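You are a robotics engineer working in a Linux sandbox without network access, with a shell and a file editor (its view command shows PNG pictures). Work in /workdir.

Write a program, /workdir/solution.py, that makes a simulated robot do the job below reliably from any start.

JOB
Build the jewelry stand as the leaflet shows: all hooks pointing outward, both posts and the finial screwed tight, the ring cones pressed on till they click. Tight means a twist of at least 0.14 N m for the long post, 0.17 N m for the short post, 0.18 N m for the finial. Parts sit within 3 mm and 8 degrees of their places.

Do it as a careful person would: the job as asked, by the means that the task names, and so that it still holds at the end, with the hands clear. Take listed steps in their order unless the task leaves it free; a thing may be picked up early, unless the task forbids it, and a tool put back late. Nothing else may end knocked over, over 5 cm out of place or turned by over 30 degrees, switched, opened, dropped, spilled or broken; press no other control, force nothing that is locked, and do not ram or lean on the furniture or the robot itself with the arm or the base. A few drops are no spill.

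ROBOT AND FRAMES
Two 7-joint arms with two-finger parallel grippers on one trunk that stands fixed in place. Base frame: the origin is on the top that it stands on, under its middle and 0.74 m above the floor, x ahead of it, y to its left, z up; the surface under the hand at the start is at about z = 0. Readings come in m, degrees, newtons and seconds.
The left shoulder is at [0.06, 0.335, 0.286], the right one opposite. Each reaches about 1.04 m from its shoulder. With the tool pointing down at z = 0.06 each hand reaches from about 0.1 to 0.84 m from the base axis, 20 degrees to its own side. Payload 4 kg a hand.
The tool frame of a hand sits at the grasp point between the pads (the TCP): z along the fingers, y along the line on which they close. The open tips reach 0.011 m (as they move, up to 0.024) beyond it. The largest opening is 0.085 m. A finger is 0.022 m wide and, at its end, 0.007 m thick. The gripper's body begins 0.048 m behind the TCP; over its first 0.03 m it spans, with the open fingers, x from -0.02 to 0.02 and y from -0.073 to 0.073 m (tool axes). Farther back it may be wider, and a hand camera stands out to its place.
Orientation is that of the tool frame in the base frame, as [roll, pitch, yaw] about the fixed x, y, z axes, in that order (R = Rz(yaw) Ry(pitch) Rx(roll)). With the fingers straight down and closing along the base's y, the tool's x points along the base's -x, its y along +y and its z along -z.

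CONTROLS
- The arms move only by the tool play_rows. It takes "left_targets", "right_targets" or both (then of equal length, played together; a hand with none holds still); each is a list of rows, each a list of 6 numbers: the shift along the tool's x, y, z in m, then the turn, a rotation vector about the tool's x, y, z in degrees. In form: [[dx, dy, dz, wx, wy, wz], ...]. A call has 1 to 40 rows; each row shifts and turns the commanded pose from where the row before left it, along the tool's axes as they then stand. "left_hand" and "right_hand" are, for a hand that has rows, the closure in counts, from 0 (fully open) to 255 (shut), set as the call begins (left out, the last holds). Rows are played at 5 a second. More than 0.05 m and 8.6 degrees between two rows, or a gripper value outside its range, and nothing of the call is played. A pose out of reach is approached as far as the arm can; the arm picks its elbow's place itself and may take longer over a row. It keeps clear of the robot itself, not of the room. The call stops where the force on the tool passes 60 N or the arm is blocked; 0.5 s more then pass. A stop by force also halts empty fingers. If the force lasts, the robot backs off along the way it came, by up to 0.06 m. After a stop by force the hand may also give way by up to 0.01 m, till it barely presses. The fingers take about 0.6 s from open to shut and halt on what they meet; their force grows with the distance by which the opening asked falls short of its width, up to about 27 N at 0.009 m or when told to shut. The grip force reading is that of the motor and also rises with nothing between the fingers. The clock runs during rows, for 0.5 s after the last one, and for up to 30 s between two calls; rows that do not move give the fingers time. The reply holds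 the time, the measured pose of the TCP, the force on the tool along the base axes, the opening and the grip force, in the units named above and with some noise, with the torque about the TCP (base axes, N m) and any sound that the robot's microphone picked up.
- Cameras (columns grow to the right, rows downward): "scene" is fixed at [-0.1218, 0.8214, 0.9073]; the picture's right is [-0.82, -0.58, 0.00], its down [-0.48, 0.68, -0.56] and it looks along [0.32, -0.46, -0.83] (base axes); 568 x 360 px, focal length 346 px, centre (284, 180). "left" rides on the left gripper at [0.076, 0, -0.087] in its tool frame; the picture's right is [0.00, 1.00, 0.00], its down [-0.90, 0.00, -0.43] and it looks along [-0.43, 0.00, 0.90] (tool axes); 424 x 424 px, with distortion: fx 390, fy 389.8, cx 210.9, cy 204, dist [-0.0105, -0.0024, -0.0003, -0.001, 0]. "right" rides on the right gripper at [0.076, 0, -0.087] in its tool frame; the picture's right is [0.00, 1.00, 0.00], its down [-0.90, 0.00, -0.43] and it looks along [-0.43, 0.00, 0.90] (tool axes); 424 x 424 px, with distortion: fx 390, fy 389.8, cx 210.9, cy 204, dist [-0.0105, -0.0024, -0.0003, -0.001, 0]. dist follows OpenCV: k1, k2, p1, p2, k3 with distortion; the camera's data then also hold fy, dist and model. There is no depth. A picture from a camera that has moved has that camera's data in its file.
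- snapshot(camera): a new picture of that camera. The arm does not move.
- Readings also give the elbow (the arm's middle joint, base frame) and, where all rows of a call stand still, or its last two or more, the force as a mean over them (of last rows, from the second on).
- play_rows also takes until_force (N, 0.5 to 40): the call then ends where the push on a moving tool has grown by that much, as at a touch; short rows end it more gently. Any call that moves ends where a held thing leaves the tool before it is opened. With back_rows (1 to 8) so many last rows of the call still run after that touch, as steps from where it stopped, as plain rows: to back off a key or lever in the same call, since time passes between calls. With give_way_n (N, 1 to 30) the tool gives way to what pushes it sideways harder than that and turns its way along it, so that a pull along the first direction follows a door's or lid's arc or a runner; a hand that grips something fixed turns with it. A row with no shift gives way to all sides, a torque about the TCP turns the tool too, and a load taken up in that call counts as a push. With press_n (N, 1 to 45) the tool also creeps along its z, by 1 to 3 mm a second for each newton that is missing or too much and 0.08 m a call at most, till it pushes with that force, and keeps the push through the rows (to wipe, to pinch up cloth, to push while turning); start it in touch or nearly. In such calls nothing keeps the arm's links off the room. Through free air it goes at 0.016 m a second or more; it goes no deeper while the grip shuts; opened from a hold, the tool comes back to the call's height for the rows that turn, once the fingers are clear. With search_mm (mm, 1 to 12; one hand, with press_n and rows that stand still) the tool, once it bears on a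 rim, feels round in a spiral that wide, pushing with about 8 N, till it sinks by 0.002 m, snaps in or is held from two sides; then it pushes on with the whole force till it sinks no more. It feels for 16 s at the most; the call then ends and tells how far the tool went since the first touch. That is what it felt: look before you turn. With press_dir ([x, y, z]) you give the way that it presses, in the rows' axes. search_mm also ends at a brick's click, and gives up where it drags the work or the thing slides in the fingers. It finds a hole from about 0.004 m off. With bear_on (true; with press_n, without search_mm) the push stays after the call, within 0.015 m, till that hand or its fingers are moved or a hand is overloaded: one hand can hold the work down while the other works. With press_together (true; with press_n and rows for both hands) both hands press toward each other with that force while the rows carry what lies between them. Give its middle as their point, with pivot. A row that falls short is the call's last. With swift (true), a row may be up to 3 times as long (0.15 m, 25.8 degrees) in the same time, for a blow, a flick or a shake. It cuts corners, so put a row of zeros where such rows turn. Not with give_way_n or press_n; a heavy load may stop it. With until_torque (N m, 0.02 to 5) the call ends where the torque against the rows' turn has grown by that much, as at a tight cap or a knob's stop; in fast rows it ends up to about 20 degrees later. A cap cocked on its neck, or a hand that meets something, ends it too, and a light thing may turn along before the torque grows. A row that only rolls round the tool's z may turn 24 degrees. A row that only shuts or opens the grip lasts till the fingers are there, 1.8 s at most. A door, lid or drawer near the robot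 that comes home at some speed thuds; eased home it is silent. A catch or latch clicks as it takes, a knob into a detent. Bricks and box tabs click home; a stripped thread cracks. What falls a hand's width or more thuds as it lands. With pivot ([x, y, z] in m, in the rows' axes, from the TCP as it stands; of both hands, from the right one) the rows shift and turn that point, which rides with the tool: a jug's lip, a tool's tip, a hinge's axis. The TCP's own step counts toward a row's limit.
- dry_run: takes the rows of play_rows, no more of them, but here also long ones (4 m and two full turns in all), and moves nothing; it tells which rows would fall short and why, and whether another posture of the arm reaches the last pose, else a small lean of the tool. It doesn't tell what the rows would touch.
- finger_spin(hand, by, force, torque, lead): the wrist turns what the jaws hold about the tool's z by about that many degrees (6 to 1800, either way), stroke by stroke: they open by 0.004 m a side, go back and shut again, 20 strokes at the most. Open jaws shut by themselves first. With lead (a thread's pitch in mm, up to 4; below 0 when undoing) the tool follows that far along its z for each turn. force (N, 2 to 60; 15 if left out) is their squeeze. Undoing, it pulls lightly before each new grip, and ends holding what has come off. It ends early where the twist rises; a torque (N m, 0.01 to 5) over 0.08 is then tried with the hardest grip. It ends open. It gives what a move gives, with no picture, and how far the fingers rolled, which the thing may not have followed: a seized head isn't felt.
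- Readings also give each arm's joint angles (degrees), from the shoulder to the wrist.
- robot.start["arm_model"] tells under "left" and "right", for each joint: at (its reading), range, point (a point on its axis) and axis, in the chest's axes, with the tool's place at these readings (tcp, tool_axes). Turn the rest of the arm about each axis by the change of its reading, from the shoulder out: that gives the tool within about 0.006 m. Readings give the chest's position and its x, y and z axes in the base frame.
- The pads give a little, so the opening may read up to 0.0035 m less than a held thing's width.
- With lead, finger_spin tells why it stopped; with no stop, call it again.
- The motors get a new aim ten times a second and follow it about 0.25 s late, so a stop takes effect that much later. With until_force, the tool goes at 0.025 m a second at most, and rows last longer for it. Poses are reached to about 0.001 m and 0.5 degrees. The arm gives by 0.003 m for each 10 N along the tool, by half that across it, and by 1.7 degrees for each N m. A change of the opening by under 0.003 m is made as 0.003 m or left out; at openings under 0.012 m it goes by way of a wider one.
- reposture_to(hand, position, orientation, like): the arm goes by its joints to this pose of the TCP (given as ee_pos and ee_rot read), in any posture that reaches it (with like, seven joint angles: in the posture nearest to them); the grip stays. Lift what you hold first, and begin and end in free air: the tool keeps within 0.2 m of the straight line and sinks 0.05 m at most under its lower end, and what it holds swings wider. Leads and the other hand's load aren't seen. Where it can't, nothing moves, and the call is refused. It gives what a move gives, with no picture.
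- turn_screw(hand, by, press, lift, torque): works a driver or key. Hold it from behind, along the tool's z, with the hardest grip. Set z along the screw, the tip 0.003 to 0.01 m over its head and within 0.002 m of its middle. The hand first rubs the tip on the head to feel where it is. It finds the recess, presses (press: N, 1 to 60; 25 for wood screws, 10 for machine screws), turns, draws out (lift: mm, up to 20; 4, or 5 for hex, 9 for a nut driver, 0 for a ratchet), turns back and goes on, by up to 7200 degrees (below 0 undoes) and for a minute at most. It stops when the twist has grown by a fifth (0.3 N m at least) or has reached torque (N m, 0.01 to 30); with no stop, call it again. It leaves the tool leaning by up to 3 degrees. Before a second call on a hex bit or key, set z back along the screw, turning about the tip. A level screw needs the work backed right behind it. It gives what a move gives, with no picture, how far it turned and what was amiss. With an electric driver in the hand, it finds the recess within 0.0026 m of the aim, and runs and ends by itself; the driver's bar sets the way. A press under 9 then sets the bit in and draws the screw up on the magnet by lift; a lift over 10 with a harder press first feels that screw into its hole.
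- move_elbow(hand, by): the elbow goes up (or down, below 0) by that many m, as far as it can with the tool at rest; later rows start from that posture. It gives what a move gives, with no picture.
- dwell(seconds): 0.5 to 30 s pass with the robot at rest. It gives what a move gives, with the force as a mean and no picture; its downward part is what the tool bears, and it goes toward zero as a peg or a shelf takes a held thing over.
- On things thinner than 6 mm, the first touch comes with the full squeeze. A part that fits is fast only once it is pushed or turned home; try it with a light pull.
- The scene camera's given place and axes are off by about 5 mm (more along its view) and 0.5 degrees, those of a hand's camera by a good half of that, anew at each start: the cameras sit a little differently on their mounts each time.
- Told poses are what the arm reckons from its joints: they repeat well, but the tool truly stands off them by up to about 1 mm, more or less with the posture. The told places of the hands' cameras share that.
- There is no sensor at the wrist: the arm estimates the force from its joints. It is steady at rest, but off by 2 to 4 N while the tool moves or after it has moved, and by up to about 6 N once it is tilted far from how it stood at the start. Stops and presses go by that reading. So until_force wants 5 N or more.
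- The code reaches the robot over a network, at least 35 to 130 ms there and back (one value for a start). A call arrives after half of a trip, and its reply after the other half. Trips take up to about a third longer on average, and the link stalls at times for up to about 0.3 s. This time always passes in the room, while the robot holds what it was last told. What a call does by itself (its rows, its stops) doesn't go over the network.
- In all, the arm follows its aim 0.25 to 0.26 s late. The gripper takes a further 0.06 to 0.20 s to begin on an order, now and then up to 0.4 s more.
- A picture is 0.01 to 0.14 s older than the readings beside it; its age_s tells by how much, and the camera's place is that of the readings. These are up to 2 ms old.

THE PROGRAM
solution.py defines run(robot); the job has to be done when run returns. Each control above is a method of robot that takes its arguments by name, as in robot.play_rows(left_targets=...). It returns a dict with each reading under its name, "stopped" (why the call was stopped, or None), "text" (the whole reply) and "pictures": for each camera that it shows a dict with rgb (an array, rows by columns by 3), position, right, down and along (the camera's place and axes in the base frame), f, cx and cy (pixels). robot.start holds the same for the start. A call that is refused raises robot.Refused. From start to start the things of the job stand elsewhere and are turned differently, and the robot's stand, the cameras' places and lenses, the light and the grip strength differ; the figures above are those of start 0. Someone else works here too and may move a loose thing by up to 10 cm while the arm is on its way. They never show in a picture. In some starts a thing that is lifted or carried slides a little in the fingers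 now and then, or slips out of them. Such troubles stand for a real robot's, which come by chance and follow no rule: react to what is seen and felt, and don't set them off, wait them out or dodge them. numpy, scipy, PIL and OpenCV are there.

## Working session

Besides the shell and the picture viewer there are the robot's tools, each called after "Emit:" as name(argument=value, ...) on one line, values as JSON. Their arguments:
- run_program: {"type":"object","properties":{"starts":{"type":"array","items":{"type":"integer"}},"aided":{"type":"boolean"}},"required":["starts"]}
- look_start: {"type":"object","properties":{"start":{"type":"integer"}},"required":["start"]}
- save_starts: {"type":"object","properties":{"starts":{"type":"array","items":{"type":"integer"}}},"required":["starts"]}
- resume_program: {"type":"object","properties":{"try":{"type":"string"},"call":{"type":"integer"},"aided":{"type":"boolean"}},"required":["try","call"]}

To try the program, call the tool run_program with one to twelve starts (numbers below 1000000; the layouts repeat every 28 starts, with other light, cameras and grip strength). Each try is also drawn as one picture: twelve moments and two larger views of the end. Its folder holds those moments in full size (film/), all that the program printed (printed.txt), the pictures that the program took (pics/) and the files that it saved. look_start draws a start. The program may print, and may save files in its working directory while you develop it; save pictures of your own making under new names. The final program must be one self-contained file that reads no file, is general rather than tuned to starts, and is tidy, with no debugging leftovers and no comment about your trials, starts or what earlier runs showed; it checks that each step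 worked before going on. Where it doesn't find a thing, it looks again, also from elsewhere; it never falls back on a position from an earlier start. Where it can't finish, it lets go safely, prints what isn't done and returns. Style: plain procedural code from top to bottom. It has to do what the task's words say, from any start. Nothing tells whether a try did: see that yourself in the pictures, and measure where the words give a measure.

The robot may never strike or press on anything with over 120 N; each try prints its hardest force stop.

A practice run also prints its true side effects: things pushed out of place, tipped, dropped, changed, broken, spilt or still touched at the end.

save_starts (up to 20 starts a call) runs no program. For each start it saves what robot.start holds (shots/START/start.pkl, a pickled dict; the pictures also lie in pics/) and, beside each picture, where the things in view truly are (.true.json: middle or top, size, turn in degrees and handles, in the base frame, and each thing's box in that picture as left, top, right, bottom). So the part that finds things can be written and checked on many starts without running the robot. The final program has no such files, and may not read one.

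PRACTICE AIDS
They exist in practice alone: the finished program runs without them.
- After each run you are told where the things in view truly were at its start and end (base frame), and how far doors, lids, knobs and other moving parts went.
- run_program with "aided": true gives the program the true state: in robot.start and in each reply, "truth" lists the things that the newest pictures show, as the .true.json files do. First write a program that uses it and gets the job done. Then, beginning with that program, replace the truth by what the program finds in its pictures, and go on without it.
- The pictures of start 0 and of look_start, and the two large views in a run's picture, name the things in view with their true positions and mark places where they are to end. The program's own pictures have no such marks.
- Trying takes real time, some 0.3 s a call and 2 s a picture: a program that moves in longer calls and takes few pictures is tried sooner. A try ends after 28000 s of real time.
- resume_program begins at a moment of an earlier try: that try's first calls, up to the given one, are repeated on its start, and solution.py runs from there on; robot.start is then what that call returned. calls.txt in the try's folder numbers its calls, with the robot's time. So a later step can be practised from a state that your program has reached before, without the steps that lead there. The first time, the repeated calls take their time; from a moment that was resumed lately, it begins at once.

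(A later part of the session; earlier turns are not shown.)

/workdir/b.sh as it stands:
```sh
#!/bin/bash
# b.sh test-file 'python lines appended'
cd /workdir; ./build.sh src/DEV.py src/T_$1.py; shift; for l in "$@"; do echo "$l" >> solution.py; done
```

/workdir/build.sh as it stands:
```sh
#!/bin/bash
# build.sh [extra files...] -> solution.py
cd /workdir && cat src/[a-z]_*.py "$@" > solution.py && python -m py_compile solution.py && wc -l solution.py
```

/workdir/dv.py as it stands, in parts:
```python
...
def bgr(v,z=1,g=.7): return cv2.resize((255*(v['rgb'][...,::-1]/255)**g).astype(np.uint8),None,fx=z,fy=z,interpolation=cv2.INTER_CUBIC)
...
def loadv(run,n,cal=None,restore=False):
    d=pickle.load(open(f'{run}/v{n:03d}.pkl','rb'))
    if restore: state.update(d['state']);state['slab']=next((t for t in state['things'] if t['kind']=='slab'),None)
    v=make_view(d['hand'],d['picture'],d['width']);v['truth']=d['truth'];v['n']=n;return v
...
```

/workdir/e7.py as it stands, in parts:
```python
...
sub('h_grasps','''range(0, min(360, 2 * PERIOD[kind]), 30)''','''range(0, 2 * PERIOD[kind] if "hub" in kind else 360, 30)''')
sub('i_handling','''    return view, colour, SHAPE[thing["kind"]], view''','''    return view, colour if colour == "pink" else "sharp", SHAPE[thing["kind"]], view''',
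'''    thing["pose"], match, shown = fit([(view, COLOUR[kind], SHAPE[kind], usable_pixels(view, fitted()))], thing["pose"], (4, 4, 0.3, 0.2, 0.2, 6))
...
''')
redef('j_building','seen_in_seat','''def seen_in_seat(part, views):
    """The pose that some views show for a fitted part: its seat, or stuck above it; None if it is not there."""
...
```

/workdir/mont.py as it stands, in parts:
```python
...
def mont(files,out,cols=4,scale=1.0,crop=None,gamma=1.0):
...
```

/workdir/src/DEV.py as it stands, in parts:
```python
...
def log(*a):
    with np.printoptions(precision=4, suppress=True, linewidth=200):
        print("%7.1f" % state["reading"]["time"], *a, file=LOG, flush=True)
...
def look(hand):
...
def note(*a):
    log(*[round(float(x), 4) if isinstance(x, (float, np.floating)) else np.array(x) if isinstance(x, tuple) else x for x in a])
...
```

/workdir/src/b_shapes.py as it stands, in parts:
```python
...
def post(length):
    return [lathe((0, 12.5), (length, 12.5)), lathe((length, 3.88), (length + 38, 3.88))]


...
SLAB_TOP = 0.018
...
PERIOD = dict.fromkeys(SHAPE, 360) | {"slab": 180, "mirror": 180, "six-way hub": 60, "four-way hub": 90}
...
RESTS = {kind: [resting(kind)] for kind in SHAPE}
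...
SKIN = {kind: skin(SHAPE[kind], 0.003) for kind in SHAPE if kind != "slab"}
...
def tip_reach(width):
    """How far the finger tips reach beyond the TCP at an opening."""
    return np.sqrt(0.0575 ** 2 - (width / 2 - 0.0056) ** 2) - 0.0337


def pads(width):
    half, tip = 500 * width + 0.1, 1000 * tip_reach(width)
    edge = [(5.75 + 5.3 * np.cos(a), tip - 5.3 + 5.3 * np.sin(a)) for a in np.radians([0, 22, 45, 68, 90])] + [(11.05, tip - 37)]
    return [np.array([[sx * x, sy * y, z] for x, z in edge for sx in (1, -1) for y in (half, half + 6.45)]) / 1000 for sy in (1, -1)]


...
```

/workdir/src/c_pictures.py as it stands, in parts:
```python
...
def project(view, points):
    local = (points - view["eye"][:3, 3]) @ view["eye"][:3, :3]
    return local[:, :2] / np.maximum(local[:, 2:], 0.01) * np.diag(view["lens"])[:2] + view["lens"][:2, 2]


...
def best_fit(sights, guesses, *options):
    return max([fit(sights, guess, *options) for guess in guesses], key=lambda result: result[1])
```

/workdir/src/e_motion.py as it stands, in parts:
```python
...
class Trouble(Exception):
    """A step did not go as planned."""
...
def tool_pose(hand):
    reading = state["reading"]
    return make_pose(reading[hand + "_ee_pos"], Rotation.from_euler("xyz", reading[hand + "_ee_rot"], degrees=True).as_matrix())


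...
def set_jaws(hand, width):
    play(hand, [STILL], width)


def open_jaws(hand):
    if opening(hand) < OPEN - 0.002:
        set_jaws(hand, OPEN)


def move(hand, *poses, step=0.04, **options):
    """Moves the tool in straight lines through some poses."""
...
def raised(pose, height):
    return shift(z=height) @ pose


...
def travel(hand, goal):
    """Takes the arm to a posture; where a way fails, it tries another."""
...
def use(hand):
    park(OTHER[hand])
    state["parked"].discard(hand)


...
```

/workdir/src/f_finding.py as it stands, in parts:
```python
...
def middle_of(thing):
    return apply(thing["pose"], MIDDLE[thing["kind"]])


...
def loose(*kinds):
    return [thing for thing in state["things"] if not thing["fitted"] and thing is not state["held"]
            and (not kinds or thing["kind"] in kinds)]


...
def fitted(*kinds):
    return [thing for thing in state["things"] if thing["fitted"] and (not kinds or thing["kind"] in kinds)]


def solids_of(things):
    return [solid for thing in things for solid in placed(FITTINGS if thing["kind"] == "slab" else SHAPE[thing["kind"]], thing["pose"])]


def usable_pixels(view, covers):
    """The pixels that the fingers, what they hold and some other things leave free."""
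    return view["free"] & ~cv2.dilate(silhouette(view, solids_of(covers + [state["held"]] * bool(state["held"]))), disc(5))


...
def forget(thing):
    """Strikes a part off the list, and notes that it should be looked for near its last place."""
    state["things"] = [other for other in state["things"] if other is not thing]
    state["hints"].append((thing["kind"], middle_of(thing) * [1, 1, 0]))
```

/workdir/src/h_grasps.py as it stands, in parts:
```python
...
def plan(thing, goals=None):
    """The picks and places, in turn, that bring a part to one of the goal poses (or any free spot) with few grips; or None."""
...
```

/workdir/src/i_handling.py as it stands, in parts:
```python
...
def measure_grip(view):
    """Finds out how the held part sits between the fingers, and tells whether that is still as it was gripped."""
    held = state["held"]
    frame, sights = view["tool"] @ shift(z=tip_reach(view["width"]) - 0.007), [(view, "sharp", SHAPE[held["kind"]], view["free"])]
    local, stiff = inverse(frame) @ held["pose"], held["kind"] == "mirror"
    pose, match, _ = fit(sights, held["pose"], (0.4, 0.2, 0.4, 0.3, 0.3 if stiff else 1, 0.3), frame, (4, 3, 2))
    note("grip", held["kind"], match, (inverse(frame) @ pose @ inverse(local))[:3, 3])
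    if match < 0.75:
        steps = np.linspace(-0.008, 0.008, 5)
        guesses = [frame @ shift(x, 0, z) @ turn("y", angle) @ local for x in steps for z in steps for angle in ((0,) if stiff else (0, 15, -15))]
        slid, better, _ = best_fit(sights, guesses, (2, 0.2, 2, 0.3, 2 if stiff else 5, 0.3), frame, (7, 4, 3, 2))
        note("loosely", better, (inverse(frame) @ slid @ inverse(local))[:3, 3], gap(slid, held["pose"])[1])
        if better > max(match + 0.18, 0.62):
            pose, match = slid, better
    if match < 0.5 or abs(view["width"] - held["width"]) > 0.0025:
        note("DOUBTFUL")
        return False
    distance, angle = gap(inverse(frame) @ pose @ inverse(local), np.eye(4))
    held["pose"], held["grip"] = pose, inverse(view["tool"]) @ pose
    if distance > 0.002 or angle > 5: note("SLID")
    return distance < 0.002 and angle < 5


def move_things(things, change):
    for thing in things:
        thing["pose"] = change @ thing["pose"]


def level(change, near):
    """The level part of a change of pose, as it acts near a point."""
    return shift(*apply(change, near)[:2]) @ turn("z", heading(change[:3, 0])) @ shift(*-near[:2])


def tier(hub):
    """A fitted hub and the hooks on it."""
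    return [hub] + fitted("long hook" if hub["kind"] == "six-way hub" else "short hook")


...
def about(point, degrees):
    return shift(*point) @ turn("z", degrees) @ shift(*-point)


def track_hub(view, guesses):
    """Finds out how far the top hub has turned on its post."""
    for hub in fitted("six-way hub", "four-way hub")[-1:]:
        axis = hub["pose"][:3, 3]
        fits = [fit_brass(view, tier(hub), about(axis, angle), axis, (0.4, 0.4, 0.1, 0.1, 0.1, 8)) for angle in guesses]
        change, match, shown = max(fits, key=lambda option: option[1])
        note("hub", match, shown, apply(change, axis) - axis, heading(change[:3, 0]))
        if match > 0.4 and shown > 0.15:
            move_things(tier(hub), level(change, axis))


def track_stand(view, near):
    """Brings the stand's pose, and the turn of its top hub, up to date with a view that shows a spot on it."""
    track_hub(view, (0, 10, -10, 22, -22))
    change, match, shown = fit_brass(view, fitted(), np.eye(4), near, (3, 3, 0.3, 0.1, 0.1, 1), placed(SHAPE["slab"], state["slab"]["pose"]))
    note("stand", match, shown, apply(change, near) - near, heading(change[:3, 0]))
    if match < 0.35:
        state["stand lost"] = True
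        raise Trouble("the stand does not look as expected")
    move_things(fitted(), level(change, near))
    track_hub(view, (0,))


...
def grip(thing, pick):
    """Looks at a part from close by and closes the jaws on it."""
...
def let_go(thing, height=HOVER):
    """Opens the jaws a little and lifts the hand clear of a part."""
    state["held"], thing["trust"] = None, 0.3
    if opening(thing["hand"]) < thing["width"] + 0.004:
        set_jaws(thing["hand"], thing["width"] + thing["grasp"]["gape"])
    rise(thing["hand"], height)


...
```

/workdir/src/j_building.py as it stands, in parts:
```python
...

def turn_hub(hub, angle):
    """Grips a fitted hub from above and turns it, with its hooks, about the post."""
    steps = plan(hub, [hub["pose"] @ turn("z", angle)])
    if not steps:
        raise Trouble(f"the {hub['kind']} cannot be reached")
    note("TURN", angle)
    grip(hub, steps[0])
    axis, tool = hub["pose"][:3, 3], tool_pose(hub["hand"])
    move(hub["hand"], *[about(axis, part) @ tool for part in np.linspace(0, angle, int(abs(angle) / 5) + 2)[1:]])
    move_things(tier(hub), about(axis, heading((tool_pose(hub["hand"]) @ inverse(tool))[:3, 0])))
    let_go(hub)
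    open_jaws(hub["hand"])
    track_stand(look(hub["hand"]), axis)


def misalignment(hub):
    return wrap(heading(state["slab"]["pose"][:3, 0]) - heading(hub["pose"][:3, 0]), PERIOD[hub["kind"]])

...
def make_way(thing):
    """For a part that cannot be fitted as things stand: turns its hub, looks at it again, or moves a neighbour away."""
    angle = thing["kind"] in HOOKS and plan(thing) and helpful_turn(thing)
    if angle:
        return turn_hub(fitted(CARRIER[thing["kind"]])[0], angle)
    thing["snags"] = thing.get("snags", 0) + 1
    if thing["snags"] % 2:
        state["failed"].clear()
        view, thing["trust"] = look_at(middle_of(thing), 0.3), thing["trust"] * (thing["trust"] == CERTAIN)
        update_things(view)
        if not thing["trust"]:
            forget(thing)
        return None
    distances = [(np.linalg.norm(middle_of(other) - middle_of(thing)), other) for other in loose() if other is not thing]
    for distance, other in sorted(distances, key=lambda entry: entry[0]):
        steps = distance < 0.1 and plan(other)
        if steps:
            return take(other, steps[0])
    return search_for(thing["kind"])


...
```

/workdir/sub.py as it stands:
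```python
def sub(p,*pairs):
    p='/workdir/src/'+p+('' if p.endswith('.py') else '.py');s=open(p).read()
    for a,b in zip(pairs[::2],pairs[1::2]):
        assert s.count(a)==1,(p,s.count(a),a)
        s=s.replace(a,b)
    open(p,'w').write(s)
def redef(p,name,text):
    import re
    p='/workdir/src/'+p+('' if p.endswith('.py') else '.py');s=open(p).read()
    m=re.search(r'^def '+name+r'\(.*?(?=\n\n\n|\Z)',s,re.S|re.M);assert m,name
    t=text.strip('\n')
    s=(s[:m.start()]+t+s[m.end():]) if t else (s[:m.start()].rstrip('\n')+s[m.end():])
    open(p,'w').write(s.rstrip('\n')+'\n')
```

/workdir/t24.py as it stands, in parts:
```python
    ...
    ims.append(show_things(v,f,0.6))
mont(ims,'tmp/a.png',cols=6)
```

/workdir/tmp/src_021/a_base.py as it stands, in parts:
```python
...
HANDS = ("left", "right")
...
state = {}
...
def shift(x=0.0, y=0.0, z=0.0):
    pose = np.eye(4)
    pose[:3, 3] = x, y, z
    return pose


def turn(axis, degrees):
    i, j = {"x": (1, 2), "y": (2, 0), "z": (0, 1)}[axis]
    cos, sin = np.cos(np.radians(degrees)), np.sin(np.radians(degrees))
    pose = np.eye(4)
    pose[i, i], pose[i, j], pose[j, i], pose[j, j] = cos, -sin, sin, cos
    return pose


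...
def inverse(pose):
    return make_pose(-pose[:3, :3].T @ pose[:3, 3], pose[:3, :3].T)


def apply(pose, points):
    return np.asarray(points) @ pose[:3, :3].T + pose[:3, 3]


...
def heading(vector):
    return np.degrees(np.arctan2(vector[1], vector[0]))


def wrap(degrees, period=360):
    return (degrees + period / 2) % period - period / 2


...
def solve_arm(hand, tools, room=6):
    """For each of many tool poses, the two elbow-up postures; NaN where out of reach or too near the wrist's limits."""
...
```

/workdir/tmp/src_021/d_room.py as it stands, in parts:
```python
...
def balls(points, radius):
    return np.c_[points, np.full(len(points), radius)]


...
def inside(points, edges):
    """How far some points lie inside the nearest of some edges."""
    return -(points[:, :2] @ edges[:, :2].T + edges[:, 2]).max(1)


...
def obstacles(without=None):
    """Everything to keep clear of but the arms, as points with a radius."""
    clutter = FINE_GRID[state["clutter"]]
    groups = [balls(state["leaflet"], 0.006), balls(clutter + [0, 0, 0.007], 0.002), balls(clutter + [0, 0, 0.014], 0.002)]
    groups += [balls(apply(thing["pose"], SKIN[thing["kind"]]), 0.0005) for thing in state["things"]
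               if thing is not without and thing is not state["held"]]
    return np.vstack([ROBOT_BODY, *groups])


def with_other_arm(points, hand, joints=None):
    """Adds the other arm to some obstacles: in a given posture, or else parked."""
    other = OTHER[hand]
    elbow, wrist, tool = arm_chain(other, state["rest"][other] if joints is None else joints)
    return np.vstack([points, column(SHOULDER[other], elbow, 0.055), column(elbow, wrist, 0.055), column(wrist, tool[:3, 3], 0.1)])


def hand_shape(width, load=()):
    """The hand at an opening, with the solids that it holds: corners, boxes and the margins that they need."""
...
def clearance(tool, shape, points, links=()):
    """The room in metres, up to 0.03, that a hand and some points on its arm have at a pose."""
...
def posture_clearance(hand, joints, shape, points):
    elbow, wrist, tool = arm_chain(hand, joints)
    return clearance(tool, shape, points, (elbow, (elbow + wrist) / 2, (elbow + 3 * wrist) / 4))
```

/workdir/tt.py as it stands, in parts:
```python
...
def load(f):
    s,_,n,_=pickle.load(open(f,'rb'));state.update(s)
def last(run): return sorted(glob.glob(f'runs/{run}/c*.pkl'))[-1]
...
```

```bash
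cd /workdir && python - <<'EOF'
from sub import *
redef('i_handling','track_hub','''
def track_hub(view, guesses=range(-24, 25, 4)):
    """Finds out how far the top hub has turned on its post."""
    for hub in fitted("four-way hub") or fitted("six-way hub"):
        axis, sights = hub["pose"][:3, 3], [(view, "sharp", solids_of(tier(hub)), usable_pixels(view, []))]
        change, match, shown = best_fit(sights, [about(axis, angle) for angle in guesses], (0.5, 0.5, 0.2, 0.1, 0.1, 3), shift(*axis))
        note("hub", match, shown, apply(change, axis) - axis, heading(change[:3, 0]))
        if match > 0.45 and shown > 0.25:
            move_things(tier(hub), level(change, axis))
''')
sub('i_handling','    track_hub(view, (0, 10, -10, 22, -22))','    track_hub(view)',
'''    local, stiff = inverse(frame) @ held["pose"], held["kind"] == "mirror"
''','''    if "hub" in held["kind"]:
        turned = best_fit(sights, [held["pose"] @ turn("z", angle) for angle in range(-24, 25, 4)], (0.3, 0.3, 0.3, 0.2, 0.2, 3), held["pose"])[0]
        held["pose"] = held["pose"] @ turn("z", heading((inverse(held["pose"]) @ turned)[:3, 0]))
    local, stiff = inverse(frame) @ held["pose"], held["kind"] == "mirror"
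''')
redef('j_building','turn_hub','''
def turn_hub(hub, angle):
    """Grips a fitted hub from above and turns it, with its hooks, about the post. The closing jaws may turn it a little themselves."""
    goal = hub["pose"] @ turn("z", angle)
    steps = plan(hub, [goal])
    if not steps:
        raise Trouble(f"the {hub['kind']} cannot be reached")
    note("TURN", angle)
    grip(hub, steps[0])
    track_hub(look(hub["hand"]))
    axis, tool, angle = hub["pose"][:3, 3], tool_pose(hub["hand"]), wrap(heading(goal[:3, 0]) - heading(hub["pose"][:3, 0]))
    move(hub["hand"], *[about(axis, part) @ tool for part in np.linspace(0, angle, int(abs(angle) / 5) + 2)[1:]])
    move_things(tier(hub), about(axis, heading((tool_pose(hub["hand"]) @ inverse(tool))[:3, 0])))
    let_go(hub)
    open_jaws(hub["hand"])
    track_stand(look(hub["hand"]), axis)
''')
EOF
for f in runs/02[13]_*/log.txt runs/01[5-9]_*/log.txt runs/020_*/log.txt; do awk -v f=$f '/gripped 0/{t=$1} / play_r | repost /{if(t&&!p){p=$0}} /DROP/{print substr(f,6,12), $1-t, $0}' $f | sed "s/left_ee_pos/L/; s/right_ee_pos/R/; s/'[a-z]*_gripper_width: [0-9.]*',*//g" | cut -c1-200; done 2>/dev/null | head -30
```

```text
021_start0/l 8.8   876.1   #369 DROP reposture_to ['L: [0.3448, -0.1098, 0.2788]',  'R: [0.4092, -0.3296, 0.5098]', ]
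021_start0/l 7.8  1527.6   #614 DROP reposture_to ['L: [0.6103, 0.2475, 0.2311]',  'R: [0.4094, -0.3295, 0.5094]', ]
021_start4/l 9.7   197.3   #81 DROP reposture_to ['L: [0.2345, 0.6319, 0.509]',  'R: [0.4284, -0.1874, 0.0686]', ]
021_start4/l 11.6   935.0   #372 DROP reposture_to ['L: [0.5724, 0.2858, 0.2561]',  'R: [0.4091, -0.33, 0.5091]', ]
021_start4/l 7  1039.0   #422 DROP reposture_to ['L: [0.2347, 0.6318, 0.5093]',  'R: [0.5163, 0.1437, 0.1015]', ]
023_start0/l 3.4   131.1   #58 DROP play_rows ['L: [0.1335, 0.678, 0.0894]',  'R: [0.4096, -0.3302, 0.5095]', ]
023_start0/l 2.8   922.3   #395 DROP play_rows ['L: [0.2347, 0.6327, 0.5098]',  'R: [0.0874, 0.2248, 0.0763]', ]
023_start0/l 3.1  1332.8   #532 DROP play_rows ['L: [0.2569, 0.7416, 0.0825]',  'R: [0.4094, -0.33, 0.5092]', ]
023_start0/l 8.2  1452.9   #596 DROP reposture_to ['L: [0.5062, 0.1419, 0.1691]',  'R: [0.4091, -0.3299, 0.5093]', ]
023_start2/l 29.8  2673.6   #1158 DROP reposture_to ['L: [0.3883, 0.4495, 0.5097]',  'R: [0.3706, -0.1878, 0.209]', ]
016_start0/l 1.8   346.0   #169 DROP play_rows ['L: [0.2344, 0.6321, 0.5096]',  'R: [0.4712, 0.1664, 0.1213]',  'stopped in row 6 (right hand): the held thing left the tool; the commanded pose is now 
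016_start2/l 9.7   836.9   #311 DROP reposture_to ['L: [0.2826, -0.0737, 0.1609]',  'R: [0.2341, -0.6325, 0.5096]',  'stopped (left hand): the held thing left the tool; the commanded pose is now the m
016_start4/l 1.8   831.2   #358 DROP play_rows ['L: [0.441, -0.1087, 0.0836]',  'R: [0.409, -0.3298, 0.509]',  'stopped in row 6 (left hand): the held thing left the tool; the commanded pose is now th
```

```bash
cd /workdir && ./b.sh a && cat > t27.py <<'EOF'
exec(open('tt.py').read())
for run in sorted(glob.glob('runs/023_*')):
    out=[]
    for f in sorted(glob.glob(run+'/v*.pkl'))[30:140]:
        n=int(f[-7:-4]); d=pickle.load(open(f,'rb')); h=d['state']['held']
        if h and 'hub' in h['kind']:
            v=loadv(run,n,restore=True); h=state['held']; h['pose']=v['tool']@h['grip']
            tr=[t['yaw'] for t in d['truth'] if t['name']==h['kind']]; P=PERIOD[h['kind']]
            y0=heading(h['pose'][:3,0]); ok=measure_grip(v)
            out.append((n,h['kind'][0],round(v['width']*1000,1),bool(ok),[(round(float(wrap(y0-t,P)),1),round(float(wrap(heading(h['pose'][:3,0])-t,P)),1)) for t in tr]))
    print(run,out)
EOF
python t27.py; python - <<'EOF'
import pickle,glob,numpy as np
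for run,spot in (('023_start2',(0.317,-0.133)),('023_start9',(0.294,0.005))):
    o=[]
    for f in sorted(glob.glob(f'/workdir/runs/{run}/v*.pkl'))[130:]:
        d=pickle.load(open(f,'rb'))
        for t in d['truth'] or []:
            if t['name']=='short hook' and np.hypot(t['centre'][0]-spot[0],t['centre'][1]-spot[1])<0.01 and t['centre'][2]<0.05:
                o.append((int(f[-7:-4]),round(float(np.linalg.norm(np.array(d['picture']['position'])-t['centre'])),2)))
    print(run,o[:30])
EOF
```

```text
1973 solution.py
runs/023_start0 [(45, 's', 25.9, True, [(-0.1, -0.0)]), (87, 'f', 25.9, True, [(0.2, 0.1)])]
runs/023_start1 [(43, 's', 25.2, True, [(-0.1, 0.1)]), (87, 'f', 25.9, True, [(-0.2, -0.2)])]
runs/023_start2 [(52, 's', 25.8, True, [(-0.6, -0.5)]), (112, 'f', 25.8, True, [(0.2, 0.3)])]
runs/023_start9 [(45, 's', 24.0, True, [(-7.8, -0.0)]), (46, 's', 24.0, True, [(-8.0, -0.2)]), (48, 's', 24.0, True, [(-8.1, -0.3)]), (49, 's', 24.0, True, [(-8.2, -0.4)]), (51, 's', 24.0, True, [(-7.9, -0.1)]), (128, 'f', 26.0, True, [(0.2, -0.5)])]
023_start2 [(145, 0.35), (146, 0.42), (147, 0.39), (148, 0.47), (149, 0.43), (150, 0.5), (151, 0.39), (152, 0.3), (153, 0.36), (154, 0.55), (155, 0.52), (156, 0.73), (157, 0.61), (158, 0.56), (159, 0.41), (160, 0.35), (161, 0.35), (162, 0.41), (163, 0.37), (164, 0.5), (165, 0.47), (166, 0.26), (167, 0.28), (168, 0.56), (169, 0.49), (170, 0.28), (171, 0.31), (172, 0.69), (173, 0.65), (174, 0.82)]
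023_start9 [(151, 0.34), (152, 0.38), (153, 0.33), (154, 0.45), (155, 0.56), (156, 0.51), (157, 0.31), (158, 0.29), (159, 0.24), (160, 0.31), (161, 0.3), (162, 0.63), (163, 0.58), (164, 0.74), (165, 0.53), (166, 0.57), (167, 0.74), (171, 0.53), (175, 0.27), (176, 0.26), (183, 0.61), (185, 0.54), (186, 0.59), (192, 0.53), (205, 0.54), (206, 0.55), (208, 0.56), (209, 0.75), (210, 0.88), (211, 0.61)]
```

```bash
cd /workdir && cat > t28.py <<'EOF'
exec(open('tt.py').read())
ims=[]
for run,spot,ns in (('023_start2',(0.317,-0.133,0.025),(145,146,147,149,153,166)),('023_start9',(0.294,0.005,0.017),(151,152,153,157,159,175))):
    for n in ns:
        v=loadv('runs/'+run,n,restore=True); c=project(v,np.array([spot]))[0].astype(int)
        im=np.pad(bgr(v),((100,100),(100,100),(0,0)))[c[1]+40:c[1]+160,c[0]+40:c[0]+160]
        if im.shape[:2]!=(120,120): continue
        im=cv2.resize(im,None,fx=2,fy=2,interpolation=cv2.INTER_CUBIC); cv2.putText(im,str(n),(3,14),0,0.5,(0,255,255),1); ims.append(im)
mont(ims,'tmp/a.png',cols=6)
EOF
python t28.py
```

```text
(no output)
```

View /workdir/tmp/a.png

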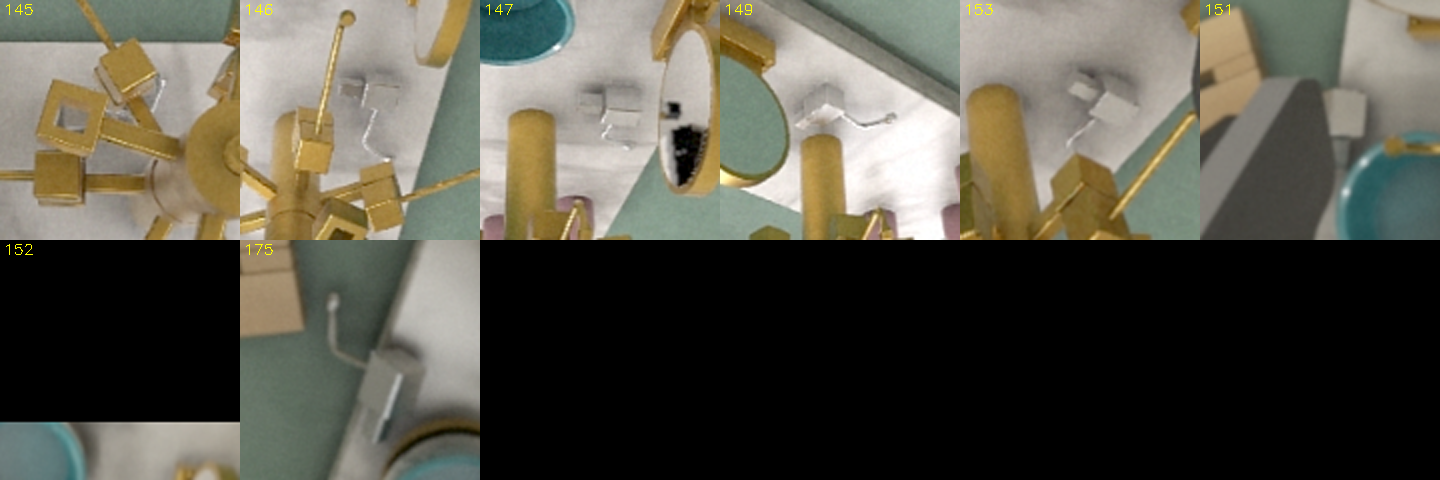

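```bash
cd /workdir && sed -n 75,129p src/b_shapes.py && cat >> src/i_handling.py <<'EOF'


def room_at(spots, points):
    return (np.linalg.norm(spots[:, None, :2] - points[:, :2], axis=2) - points[:, 3]).min(1)


def strokes(thing):
    """Where the finger tips could start and end to push a part to a roomier place, the best first."""
    skin, points, found = apply(thing["pose"], SKIN[thing["kind"]]), obstacles(without=thing), []
    for floor in (0, SLAB_TOP + 0.002):
        in_way = points[np.abs(points[:, 2] - floor - 0.02) < 0.02]
        for bearing in range(0, 360, 20):
            frame = shift(*middle_of(thing)[:2], floor) @ turn("z", bearing)
            local = apply(inverse(frame), skin)
            lane = local[(np.abs(local[:, 1]) < 0.014) & (local[:, 2] > 0.005), 0]
            for length in (0.05, 0.09) if len(lane) else ():
                path = apply(frame, np.linspace(0.012, length, 8)[:, None] * [1, 0, 0])
                if room_at(path, in_way).min() > 0.015 and inside(path, state["edges"]).min() > 0.08:
                    merit = min(0.08, room_at(path[-1:], points[points[:, 2] < 0.15])[0]) - 0.1 * length
                    found.append((merit, apply(frame, [[lane.min() - 0.018, 0, 0], [length - 0.015, 0, 0]])))
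    return [ends for _, ends in sorted(found, key=lambda stroke: -stroke[0])]


def plan_shove(thing):
    """A hand, its posture at the outset and the poses by which its shut fingers get behind a part and push it; or None."""
    shape, own = hand_shape(0), balls(apply(thing["pose"], SKIN[thing["kind"]]), 0.002)
    points = {hand: with_other_arm(obstacles(without=thing), hand) for hand in HANDS}
    tips = [turn("z", yaw) @ turn("y", 180 - lean) @ turn("z", roll) @ shift(z=-tip_reach(0))
            for lean in (0, 25, 45, 62, 75) for yaw in range(0, 360, 30) for roll in range(0, 360, 90 if lean else 360)]
    tips = [raised(tool, 0.0025 - apply(tool, np.vstack(pads(0)))[:, 2].min()) for tool in tips]
    for start, end in strokes(thing)[:24]:
        for tool in tips:
            path = [shift(*start) @ tool @ shift(z=-back) for back in (0.08, 0.04, 0.02, 0)] + [shift(*spot) @ tool for spot in np.linspace(start, end, 5)[1:]]
            for hand in HANDS:
                for series in solve_arm(hand, np.array(path), 10).transpose(1, 0, 2):
                    if (np.abs(np.diff(series, axis=0)).max() < 25 and all(clearance(pose, shape, own) > 0 for pose in path[:4])
                            and all(posture_clearance(hand, joints, shape, points[hand]) > 0.0015 for joints in series[::-1])):
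                        return hand, series[0], path
    return None


def shove(thing, hand, joints, path):
    use(hand)
    set_jaws(hand, 0)
    travel(hand, joints)
    if not move(hand, path[3], step=0.005, until_force=7)["stopped"]:
        move(hand, path[-1], step=0.005, until_force=6)
    move(hand, path[3], path[0], step=0.012)
    thing["pose"] = path[-1] @ inverse(path[3]) @ thing["pose"]
    forget(thing)
EOF
python - <<'EOF'
from sub import *
sub('d_room','balls(clutter + [0, 0, 0.007], 0.002), balls(clutter + [0, 0, 0.014], 0.002)','balls(clutter + [0, 0, 0.008], 0.002), balls(clutter + [0, 0, 0.016], 0.002)')
sub('j_building','''    """For a part that cannot be fitted as things stand: turns its hub, looks at it again, or moves a neighbour away."""''',
'''    """For a part that cannot be fitted as things stand: turns its hub, looks at it again, pushes it clear or moves a neighbour."""''',
'''    distances = [(np.linalg.norm(middle_of(other)''','''    push = thing["match"] > 0.62 and plan_shove(thing)
    if push:
        note("SHOVE", thing["kind"], push[2][3][:3, 2:].ravel(), push[2][-1][:3, 3])
        return shove(thing, *push)
    distances = [(np.linalg.norm(middle_of(other)''')
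EOF
cat > t29.py <<'EOF'
exec(open('tt.py').read())
load(last('021_start4')); state['failed']=[]
t=loose('short hook')[0]
def test(t):
    t0=time.time(); p=plan_shove(t)
    print(middle_of(t).round(3),'grip',bool(plan(t)),len(strokes(t)),p and (p[0],p[1].round(),p[2][3][:3,2].round(2),p[2][3][:3,3].round(3),(p[2][-1]-p[2][3])[:3,3].round(3)),round(time.time()-t0,1))
test(t)
S=state['slab']['pose']
for x,y,yaw in ((-0.017,0.035,0),(0.03,0.02,90),(0.04,-0.03,200),(-0.05,-0.03,30),(-0.05,0.01,120),(0.06,0,0),(-0.14,0.01,90)):
    t['pose']=S@shift(x,y,SLAB_TOP)@turn('z',yaw)@RESTS['short hook'][0]; test(t)
EOF
python t29.py
```

```text
def resting(kind, attitude=np.eye(4)):
    """The pose in which a part with this attitude lies on the table, with its main body over the origin."""
    solids = [apply(attitude, solid) for solid in SHAPE[kind]]
    middle = apply(attitude, MIDDLE[kind])
    return shift(-middle[0], -middle[1], -np.vstack(solids)[:, 2].min()) @ attitude


RESTS = {kind: [resting(kind)] for kind in SHAPE}
for name, tilt in (("cone", 101), ("long post", 90), ("short post", 90), ("finial", 90)):
    RESTS[name].append(resting(name, turn("y", tilt)))
for name, tilt, upside_down in (("long hook", 20, 173.6), ("short hook", 32, 170.7)):
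    RESTS[name] = [resting(name, attitude) for attitude in (turn("x", 90), turn("x", -90), turn("y", tilt), turn("y", upside_down))]
RESTS["mirror"] = [np.eye(4), resting("mirror", turn("x", 90))]


def placed(solids, pose):
    return [apply(pose, solid) for solid in solids]


def skin(solids, spacing):
    """Points all over the surface of some solids."""
    points = []
    for solid in solids:
        for a, b, c in solid[ConvexHull(solid, qhull_options="QJ").simplices]:
            steps = np.linspace(0, 1, int(max(np.linalg.norm([b - a, c - a, c - b], axis=1)) / spacing) + 2)
            u, v = np.meshgrid(steps, steps)
            inside = u + v < 1.0001
            points.append(a + np.outer(u[inside], b - a) + np.outer(v[inside], c - a))
    points = np.vstack(points)
    return points[np.unique(np.round(points / spacing), axis=0, return_index=True)[1]]


SKIN = {kind: skin(SHAPE[kind], 0.003) for kind in SHAPE if kind != "slab"}
SKIN["slab"] = np.vstack([skin(SHAPE["slab"], 0.008), skin(FITTINGS, 0.004)])


def tip_reach(width):
    """How far the finger tips reach beyond the TCP at an opening."""
    return np.sqrt(0.0575 ** 2 - (width / 2 - 0.0056) ** 2) - 0.0337


def pads(width):
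    half, tip = 500 * width + 0.1, 1000 * tip_reach(width)
    edge = [(5.75 + 5.3 * np.cos(a), tip - 5.3 + 5.3 * np.sin(a)) for a in np.radians([0, 22, 45, 68, 90])] + [(11.05, tip - 37)]
    return [np.array([[sx * x, sy * y, z] for x, z in edge for sx in (1, -1) for y in (half, half + 6.45)]) / 1000 for sy in (1, -1)]


def finger_links(width):
    half, tip = 500 * width, 1000 * tip_reach(width)
    return [solid * [1, side, 1] for side in (1, -1)
            for solid in (block(-8, 8, half + 5, half + 13, tip - 40, tip - 7), block(-14, 14, half + 2, half + 29, tip - 70, tip - 38))]


HAND_BODY = [block(-20, 20, -74, 74, -105, -48), block(-38, 38, -38, 38, -140, -85), block(20, 100, -18, 18, -125, -86),
             block(-57, -20, -25, 25, -128, -86), block(-46, 81, -46, 46, -178, -136), block(-46, 46, -46, 46, -350, -178)]
[0.156 0.345 0.007] grip False 22 ('left', array([ 49.,  43.,   0., 118.,  -9.,  64.,  86.]), array([-0.35, -0.61, -0.71]), array([0.18 , 0.387, 0.024]), array([-0.033, -0.057,  0.   ])) 4.6
[0.325 0.267 0.025] grip False 20 None 12.5
[0.31  0.22  0.025] grip False 19 None 13.0
[0.26  0.21  0.025] grip False 19 None 12.0
[0.26  0.3   0.025] grip False 20 None 10.8
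[0.3   0.3   0.025] grip False 16 None 9.1
[0.29  0.19  0.025] grip False 16 None 11.1
[0.3   0.39  0.025] grip True 18 ('left', array([ 34.,  50.,   0.,  89., -19.,  83., -17.]), array([-0.35, -0.61, -0.71]), array([0.364, 0.384, 0.045]), array([-0.126,  0.046,  0.   ])) 6.4
```

```bash
cd /workdir && ./b.sh a && cat > sm.sh <<'EOF'
#!/bin/bash
# sm.sh RUN : summary of troubles
for d in runs/$1_*; do echo "== $d"; grep -E "TROUBLE|GAVE|TURN|HUBS|SHOVE|SLAB|NO SNAP|TWIST 0(\.1|\.2[0-5]| |$)|Error|FOUND \{'" $d/log.txt | sed 's/TROUBLE //; s/np.float64//g; s/\([0-9]\.[0-9]\)[0-9]\{3,\}/\1/g; s/^ *\([0-9]*\)\.[0-9]/\1/; s/the //g' | cut -c1-90 | awk '{k=$2 $3 $4 $5 $6 $7; if(k!=p)printf "%s | ",$0; p=k}' | cut -c1-${W:-900}; echo; done
EOF
chmod +x sm.sh
```

```text
2027 solution.py
```

Emit:
run_program(starts=[9,4,3,22,2,7], aided=true)

```text
start 9: the program ran to its end; ended at 1965 s after 748 calls; force stops 0; side effects: none; picture: runs/024_start9/film.png
truly, at the start (base frame, m): marble slab middle [0.29, -0.15, 0.016], turned -90.0 degrees; earring dish middle [0.193, 0.08, 0.013], turned -102.0 degrees; six-way hub middle [0.462, -0.349, 0.013], turned 40.0 degrees; long hook middle [0.341, -0.601, 0.009], turned -103.0 degrees; long hook middle [0.421, -0.469, 0.007], turned 25.0 degrees; long hook middle [0.256, -0.459, 0.007], turned 93.0 degrees; long hook middle [0.229, -0.341, 0.007], turned 112.0 degrees; long hook middle [0.179, -0.651, 0.007], turned 87.0 degrees; long hook middle [0.064, -0.457, 0.007], turned 76.0 degrees; four-way hub middle [0.448, 0.092, 0.013], turned 98.0 degrees; short hook middle [0.178, 0.333, 0.007], turned 146.0 degrees; ring cone middle [0.098, -0.539, 0.008], turned -76.0 degrees; ring cone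 middle [0.396, -0.54, 0.008], turned 137.0 degrees; ring cone middle [0.501, -0.553, 0.008], turned -95.0 degrees; long post middle [0.393, -0.19, 0.054], turned -106.0 degrees; short post middle [0.083, 0.007, 0.013], turned -95.0 degrees
truly, at the end (base frame, m): marble slab middle [0.29, -0.15, 0.016], turned -90.0 degrees; earring dish middle [0.262, -0.041, 0.031], turned -93.0 degrees; two-sided mirror middle [0.336, -0.05, 0.059], turned -90.0 degrees; six-way hub middle [0.29, -0.149, 0.101], turned 91.0 degrees; long hook middle [0.232, -0.119, 0.108], turned 156.0 degrees; long hook middle [0.348, -0.18, 0.108], turned -24.0 degrees; long hook middle [0.234, -0.185, 0.108], turned -144.0 degrees; long hook middle [0.29, -0.083, 0.106], turned 90.0 degrees; long hook middle [0.291, -0.215, 0.108], turned -87.0 degrees; long hook middle [0.346, -0.115, 0.108], turned 33.0 degrees; four-way hub middle [0.29, -0.15, 0.167], turned 88.0 degrees; short hook middle [0.287, -0.206, 0.174], turned -92.0 degrees; short hook middle [0.345, -0.152, 0.174], turned -2.0 degrees; short hook middle [0.291, -0.094, 0.174], turned 90.0 degrees; short hook middle [0.233, -0.148, 0.174], turned 178.0 degrees; ring cone middle [0.33, -0.24, 0.047], turned 38.0 degrees
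[] 1965 1984

start 4: the program ran to its end; ended at 402 s after 183 calls; force stops 0; side effects: jt cone0 is still touched; picture: runs/024_start4/film.png
truly, at the start (base frame, m): marble slab middle [0.29, 0.25, 0.016], turned -90.0 degrees; earring dish middle [0.129, 0.426, 0.013], turned -31.0 degrees; two-sided mirror middle [0.378, 0.497, 0.041], turned -56.0 degrees; six-way hub middle [0.187, -0.007, 0.013], turned -119.0 degrees; long hook middle [0.408, 0.041, 0.007], turned -22.0 degrees; long hook middle [0.405, -0.098, 0.007], turned -122.0 degrees; long hook middle [0.55, -0.05, 0.007], turned 61.0 degrees; long hook middle [0.266, -0.07, 0.005], turned 98.0 degrees; four-way hub middle [0.446, 0.385, 0.013], turned 94.0 degrees; short hook middle [0.359, 0.613, 0.007], turned -98.0 degrees; short hook middle [0.484, 0.525, 0.007], turned -15.0 degrees; short hook middle [0.129, 0.651, 0.007], turned 52.0 degrees; short hook middle [0.16, 0.33, 0.007], turned -85.0 degrees; ring cone middle [0.468, 0.179, 0.008], turned 158.0 degrees; ring cone middle [0.428, -0.184, 0.008], turned -40.0 degrees; ring cone middle [0.154, 0.139, 0.008], turned -129.0 degrees
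truly, at the end (base frame, m): marble slab middle [0.29, 0.25, 0.016], turned -90.0 degrees; earring dish middle [0.262, 0.358, 0.031], turned -80.0 degrees; two-sided mirror middle [0.336, 0.35, 0.059], turned 90.0 degrees; six-way hub middle [0.187, -0.007, 0.013], turned -119.0 degrees; long hook middle [0.114, 0.235, 0.007], turned 31.0 degrees; long hook middle [0.408, 0.041, 0.007], turned -22.0 degrees; long hook middle [0.55, -0.05, 0.007], turned 61.0 degrees; long hook middle [0.266, -0.07, 0.005], turned 98.0 degrees; four-way hub middle [0.446, 0.385, 0.013], turned 94.0 degrees; short hook middle [0.359, 0.613, 0.007], turned -98.0 degrees; short hook middle [0.484, 0.525, 0.007], turned -15.0 degrees; short hook middle [0.129, 0.651, 0.007], turned 52.0 degrees; short hook middle [0.16, 0.33, 0.007], turned -85.0 degrees; ring cone middle [0.289, 0.126, 0.107], turned -118.0 degrees; ring cone middle [0.25, 0.16, 0.047], turned 70.0 degrees; ring cone middle [0.33, 0.16, 0.047], turned 64.0 degrees
While leaving: there is nowhere to put the cone.
While leaving: there is nowhere to put the cone.
While leaving: there is nowhere to put the cone.
While leaving: there is nowhere to put the cone.
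['cone'] 402 407

start 3: the program ran to its end; ended at 2182 s after 819 calls; force stops 0; side effects: none; picture: runs/024_start3/film.png
truly, at the start (base frame, m): marble slab middle [0.356, 0.068, 0.016], turned 4.0 degrees; earring dish middle [0.281, 0.195, 0.013], turned -92.0 degrees; two-sided mirror middle [0.362, 0.272, 0.041], turned -105.0 degrees; six-way hub middle [0.462, -0.167, 0.013], turned -87.0 degrees; long hook middle [0.494, -0.311, 0.007], turned 73.0 degrees; long hook middle [0.234, -0.397, 0.007], turned -74.0 degrees; long hook middle [0.553, -0.224, 0.007], turned 1.0 degrees; long hook middle [0.353, -0.316, 0.007], turned 2.0 degrees; long hook middle [0.108, -0.073, 0.007], turned 103.0 degrees; long hook middle [0.361, -0.238, 0.009], turned -49.0 degrees; four-way hub middle [0.543, 0.358, 0.013], turned -173.0 degrees; short hook middle [0.401, 0.527, 0.007], turned 156.0 degrees; short hook middle [0.143, 0.03, 0.007], turned -130.0 degrees; short hook middle [0.39, 0.421, 0.007], turned -161.0 degrees; ring cone middle [0.176, -0.301, 0.008], turned -121.0 degrees; ring cone middle [0.452, -0.064, 0.008], turned -75.0 degrees
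truly, at the end (base frame, m): marble slab middle [0.352, 0.052, 0.016], turned 4.0 degrees; earring dish middle [0.246, 0.017, 0.031], turned -87.0 degrees; two-sided mirror middle [0.249, 0.092, 0.059], turned -176.0 degrees; six-way hub middle [0.352, 0.053, 0.101], turned 5.0 degrees; long hook middle [0.314, 0.107, 0.108], turned 125.0 degrees; long hook middle [0.286, 0.046, 0.108], turned -173.0 degrees; four-way hub middle [0.352, 0.053, 0.167], turned 90.0 degrees; short hook middle [0.296, 0.052, 0.174], turned -180.0 degrees; short hook middle [0.352, 0.108, 0.174], turned 90.0 degrees; ring cone middle [0.477, 0.061, 0.047], turned 35.0 degrees; ring cone middle [0.444, 0.018, 0.047], turned 50.0 degrees; long post middle [0.352, 0.052, 0.072], turned -32.0 degrees; short post middle [0.352, 0.052, 0.153], turned 128.0 degrees; finial middle [0.352, 0.052, 0.199], turned 53.0 degrees
[] 2181 2344

start 22: the program ran to its end; ended at 1891 s after 713 calls; force stops 0; side effects: none; picture: runs/024_start22/film.png
truly, at the start (base frame, m): marble slab middle [0.29, 0.05, 0.016], turned -90.0 degrees; earring dish middle [0.143, 0.268, 0.013], turned -103.0 degrees; two-sided mirror middle [0.367, 0.262, 0.041], turned -89.0 degrees; six-way hub middle [0.421, -0.154, 0.013], turned 90.0 degrees; long hook middle [0.088, -0.196, 0.007], turned 92.0 degrees; long hook middle [0.435, -0.363, 0.007], turned 154.0 degrees; long hook middle [0.283, -0.131, 0.014], turned 66.0 degrees; long hook middle [0.223, -0.361, 0.007], turned 4.0 degrees; long hook middle [0.206, -0.437, 0.007], turned -31.0 degrees; four-way hub middle [0.523, 0.36, 0.013], turned -169.0 degrees; short hook middle [0.371, 0.43, 0.007], turned -50.0 degrees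; short hook middle [0.415, 0.151, 0.007], turned -45.0 degrees; ring cone middle [0.152, 0.012, 0.008], turned -98.0 degrees; ring cone middle [0.142, -0.112, 0.008], turned -13.0 degrees; ring cone middle [0.388, -0.26, 0.008], turned -126.0 degrees; long post middle [0.395, 0.035, 0.054], turned -55.0 degrees
truly, at the end (base frame, m): marble slab middle [0.29, 0.05, 0.016], turned -90.0 degrees; earring dish middle [0.262, 0.158, 0.031], turned -75.0 degrees; two-sided mirror middle [0.336, 0.15, 0.059], turned -90.0 degrees; six-way hub middle [0.291, 0.05, 0.101], turned 89.0 degrees; long hook middle [0.233, 0.017, 0.108], turned -151.0 degrees; long hook middle [0.233, 0.084, 0.106], turned 149.0 degrees; long hook middle [0.29, -0.016, 0.108], turned -91.0 degrees; four-way hub middle [0.29, 0.05, 0.167], turned -180.0 degrees; short hook middle [0.29, -0.006, 0.174], turned -90.0 degrees; short hook middle [0.345, 0.051, 0.174], turned 1.0 degrees; short hook middle [0.29, 0.106, 0.174], turned 90.0 degrees; short hook middle [0.234, 0.05, 0.174], turned 179.0 degrees; ring cone middle [0.29, -0.075, 0.047], turned -88.0 degrees; ring cone middle [0.33, -0.04, 0.047], turned 11.0 degrees; ring cone middle [0.25, -0.04, 0.047], turned 61.0 degrees; long post middle [0.29, 0.05, 0.072], turned -63.0 degrees
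[] 1891 1942

start 2: the program ran to its end; ended at 237 s after 118 calls; force stops 0; side effects: jt cone2 is still touched; picture: runs/024_start2/film.png
truly, at the start (base frame, m): marble slab middle [0.285, -0.148, 0.016], turned -90.0 degrees; earring dish middle [0.146, 0.033, 0.013], turned -146.0 degrees; two-sided mirror middle [0.318, 0.07, 0.041], turned -101.0 degrees; six-way hub middle [0.495, -0.368, 0.013], turned -84.0 degrees; long hook middle [0.125, -0.125, 0.007], turned 32.0 degrees; long hook middle [0.442, -0.141, 0.007], turned 123.0 degrees; long hook middle [0.136, -0.2, 0.007], turned -9.0 degrees; long hook middle [0.172, -0.574, 0.007], turned -71.0 degrees; long hook middle [0.512, -0.48, 0.007], turned -128.0 degrees; long hook middle [0.161, -0.376, 0.007], turned -158.0 degrees; four-way hub middle [0.5, 0.173, 0.013], turned 76.0 degrees; short hook middle [0.351, 0.216, 0.007], turned 142.0 degrees; ring cone middle [0.406, -0.273, 0.008], turned 98.0 degrees; ring cone middle [0.149, -0.344, 0.008], turned -69.0 degrees; ring cone middle [0.247, -0.554, 0.008], turned -38.0 degrees; long post middle [0.482, -0.217, 0.054], turned -85.0 degrees
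truly, at the end (base frame, m): marble slab middle [0.285, -0.148, 0.016], turned -90.0 degrees; earring dish middle [0.257, -0.039, 0.031], turned -177.0 degrees; two-sided mirror middle [0.33, -0.047, 0.059], turned -90.0 degrees; six-way hub middle [0.495, -0.368, 0.013], turned -84.0 degrees; long hook middle [0.125, -0.125, 0.007], turned 32.0 degrees; long hook middle [0.442, -0.141, 0.007], turned 123.0 degrees; long hook middle [0.136, -0.2, 0.007], turned -9.0 degrees; long hook middle [0.172, -0.574, 0.007], turned -71.0 degrees; long hook middle [0.512, -0.48, 0.007], turned -128.0 degrees; long hook middle [0.161, -0.376, 0.007], turned -158.0 degrees; four-way hub middle [0.5, 0.173, 0.013], turned 76.0 degrees; short hook middle [0.351, 0.216, 0.007], turned 142.0 degrees; ring cone middle [0.406, -0.273, 0.008], turned 98.0 degrees; ring cone middle [0.149, -0.344, 0.008], turned -69.0 degrees; ring cone middle [0.323, -0.237, 0.107], turned 79.0 degrees; long post middle [0.482, -0.217, 0.054], turned -85.0 degrees
While leaving: there is nowhere to put the cone.
While leaving: there is nowhere to put the cone.
While leaving: there is nowhere to put the cone.
While leaving: there is nowhere to put the cone.
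['cone'] 237 243

start 7: the program ran to its end; ended at 1750 s after 647 calls; force stops 0; side effects: none; picture: runs/024_start7/film.png
truly, at the start (base frame, m): marble slab middle [0.24, 0.1, 0.016], turned -90.0 degrees; earring dish middle [0.067, 0.477, 0.013], turned -144.0 degrees; two-sided mirror middle [0.428, 0.22, 0.041], turned -71.0 degrees; six-way hub middle [0.458, -0.256, 0.013], turned 73.0 degrees; long hook middle [0.179, -0.362, 0.007], turned -100.0 degrees; long hook middle [0.189, -0.445, 0.007], turned -157.0 degrees; long hook middle [0.351, -0.306, 0.007], turned -100.0 degrees; long hook middle [0.512, -0.153, 0.007], turned -54.0 degrees; long hook middle [0.115, -0.109, 0.007], turned -178.0 degrees; long hook middle [0.368, -0.378, 0.007], turned -73.0 degrees; four-way hub middle [0.508, 0.469, 0.013], turned -72.0 degrees; short hook middle [0.346, 0.365, 0.007], turned -146.0 degrees; short hook middle [0.182, 0.31, 0.007], turned 134.0 degrees; short hook middle [0.263, 0.3, 0.007], turned -69.0 degrees; ring cone middle [0.369, -0.089, 0.008], turned -30.0 degrees; long post middle [0.348, 0.041, 0.054], turned -74.0 degrees
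truly, at the end (base frame, m): marble slab middle [0.24, 0.1, 0.016], turned -90.0 degrees; earring dish middle [0.212, 0.208, 0.031], turned 25.0 degrees; two-sided mirror middle [0.286, 0.2, 0.059], turned -90.0 degrees; six-way hub middle [0.24, 0.1, 0.101], turned 150.0 degrees; long hook middle [0.183, 0.067, 0.106], turned -150.0 degrees; long hook middle [0.24, 0.034, 0.106], turned -90.0 degrees; long hook middle [0.183, 0.133, 0.108], turned 150.0 degrees; long hook middle [0.297, 0.068, 0.108], turned -30.0 degrees; four-way hub middle [0.24, 0.1, 0.167], turned -94.0 degrees; short hook middle [0.296, 0.096, 0.174], turned -5.0 degrees; short hook middle [0.184, 0.103, 0.174], turned 178.0 degrees; short hook middle [0.236, 0.044, 0.174], turned -95.0 degrees; short hook middle [0.244, 0.156, 0.174], turned 86.0 degrees; ring cone middle [0.199, 0.01, 0.047], turned 56.0 degrees; ring cone middle [0.239, -0.025, 0.047], turned -70.0 degrees; ring cone middle [0.279, 0.01, 0.047], turned 96.0 degrees
[] 1750 1783
```

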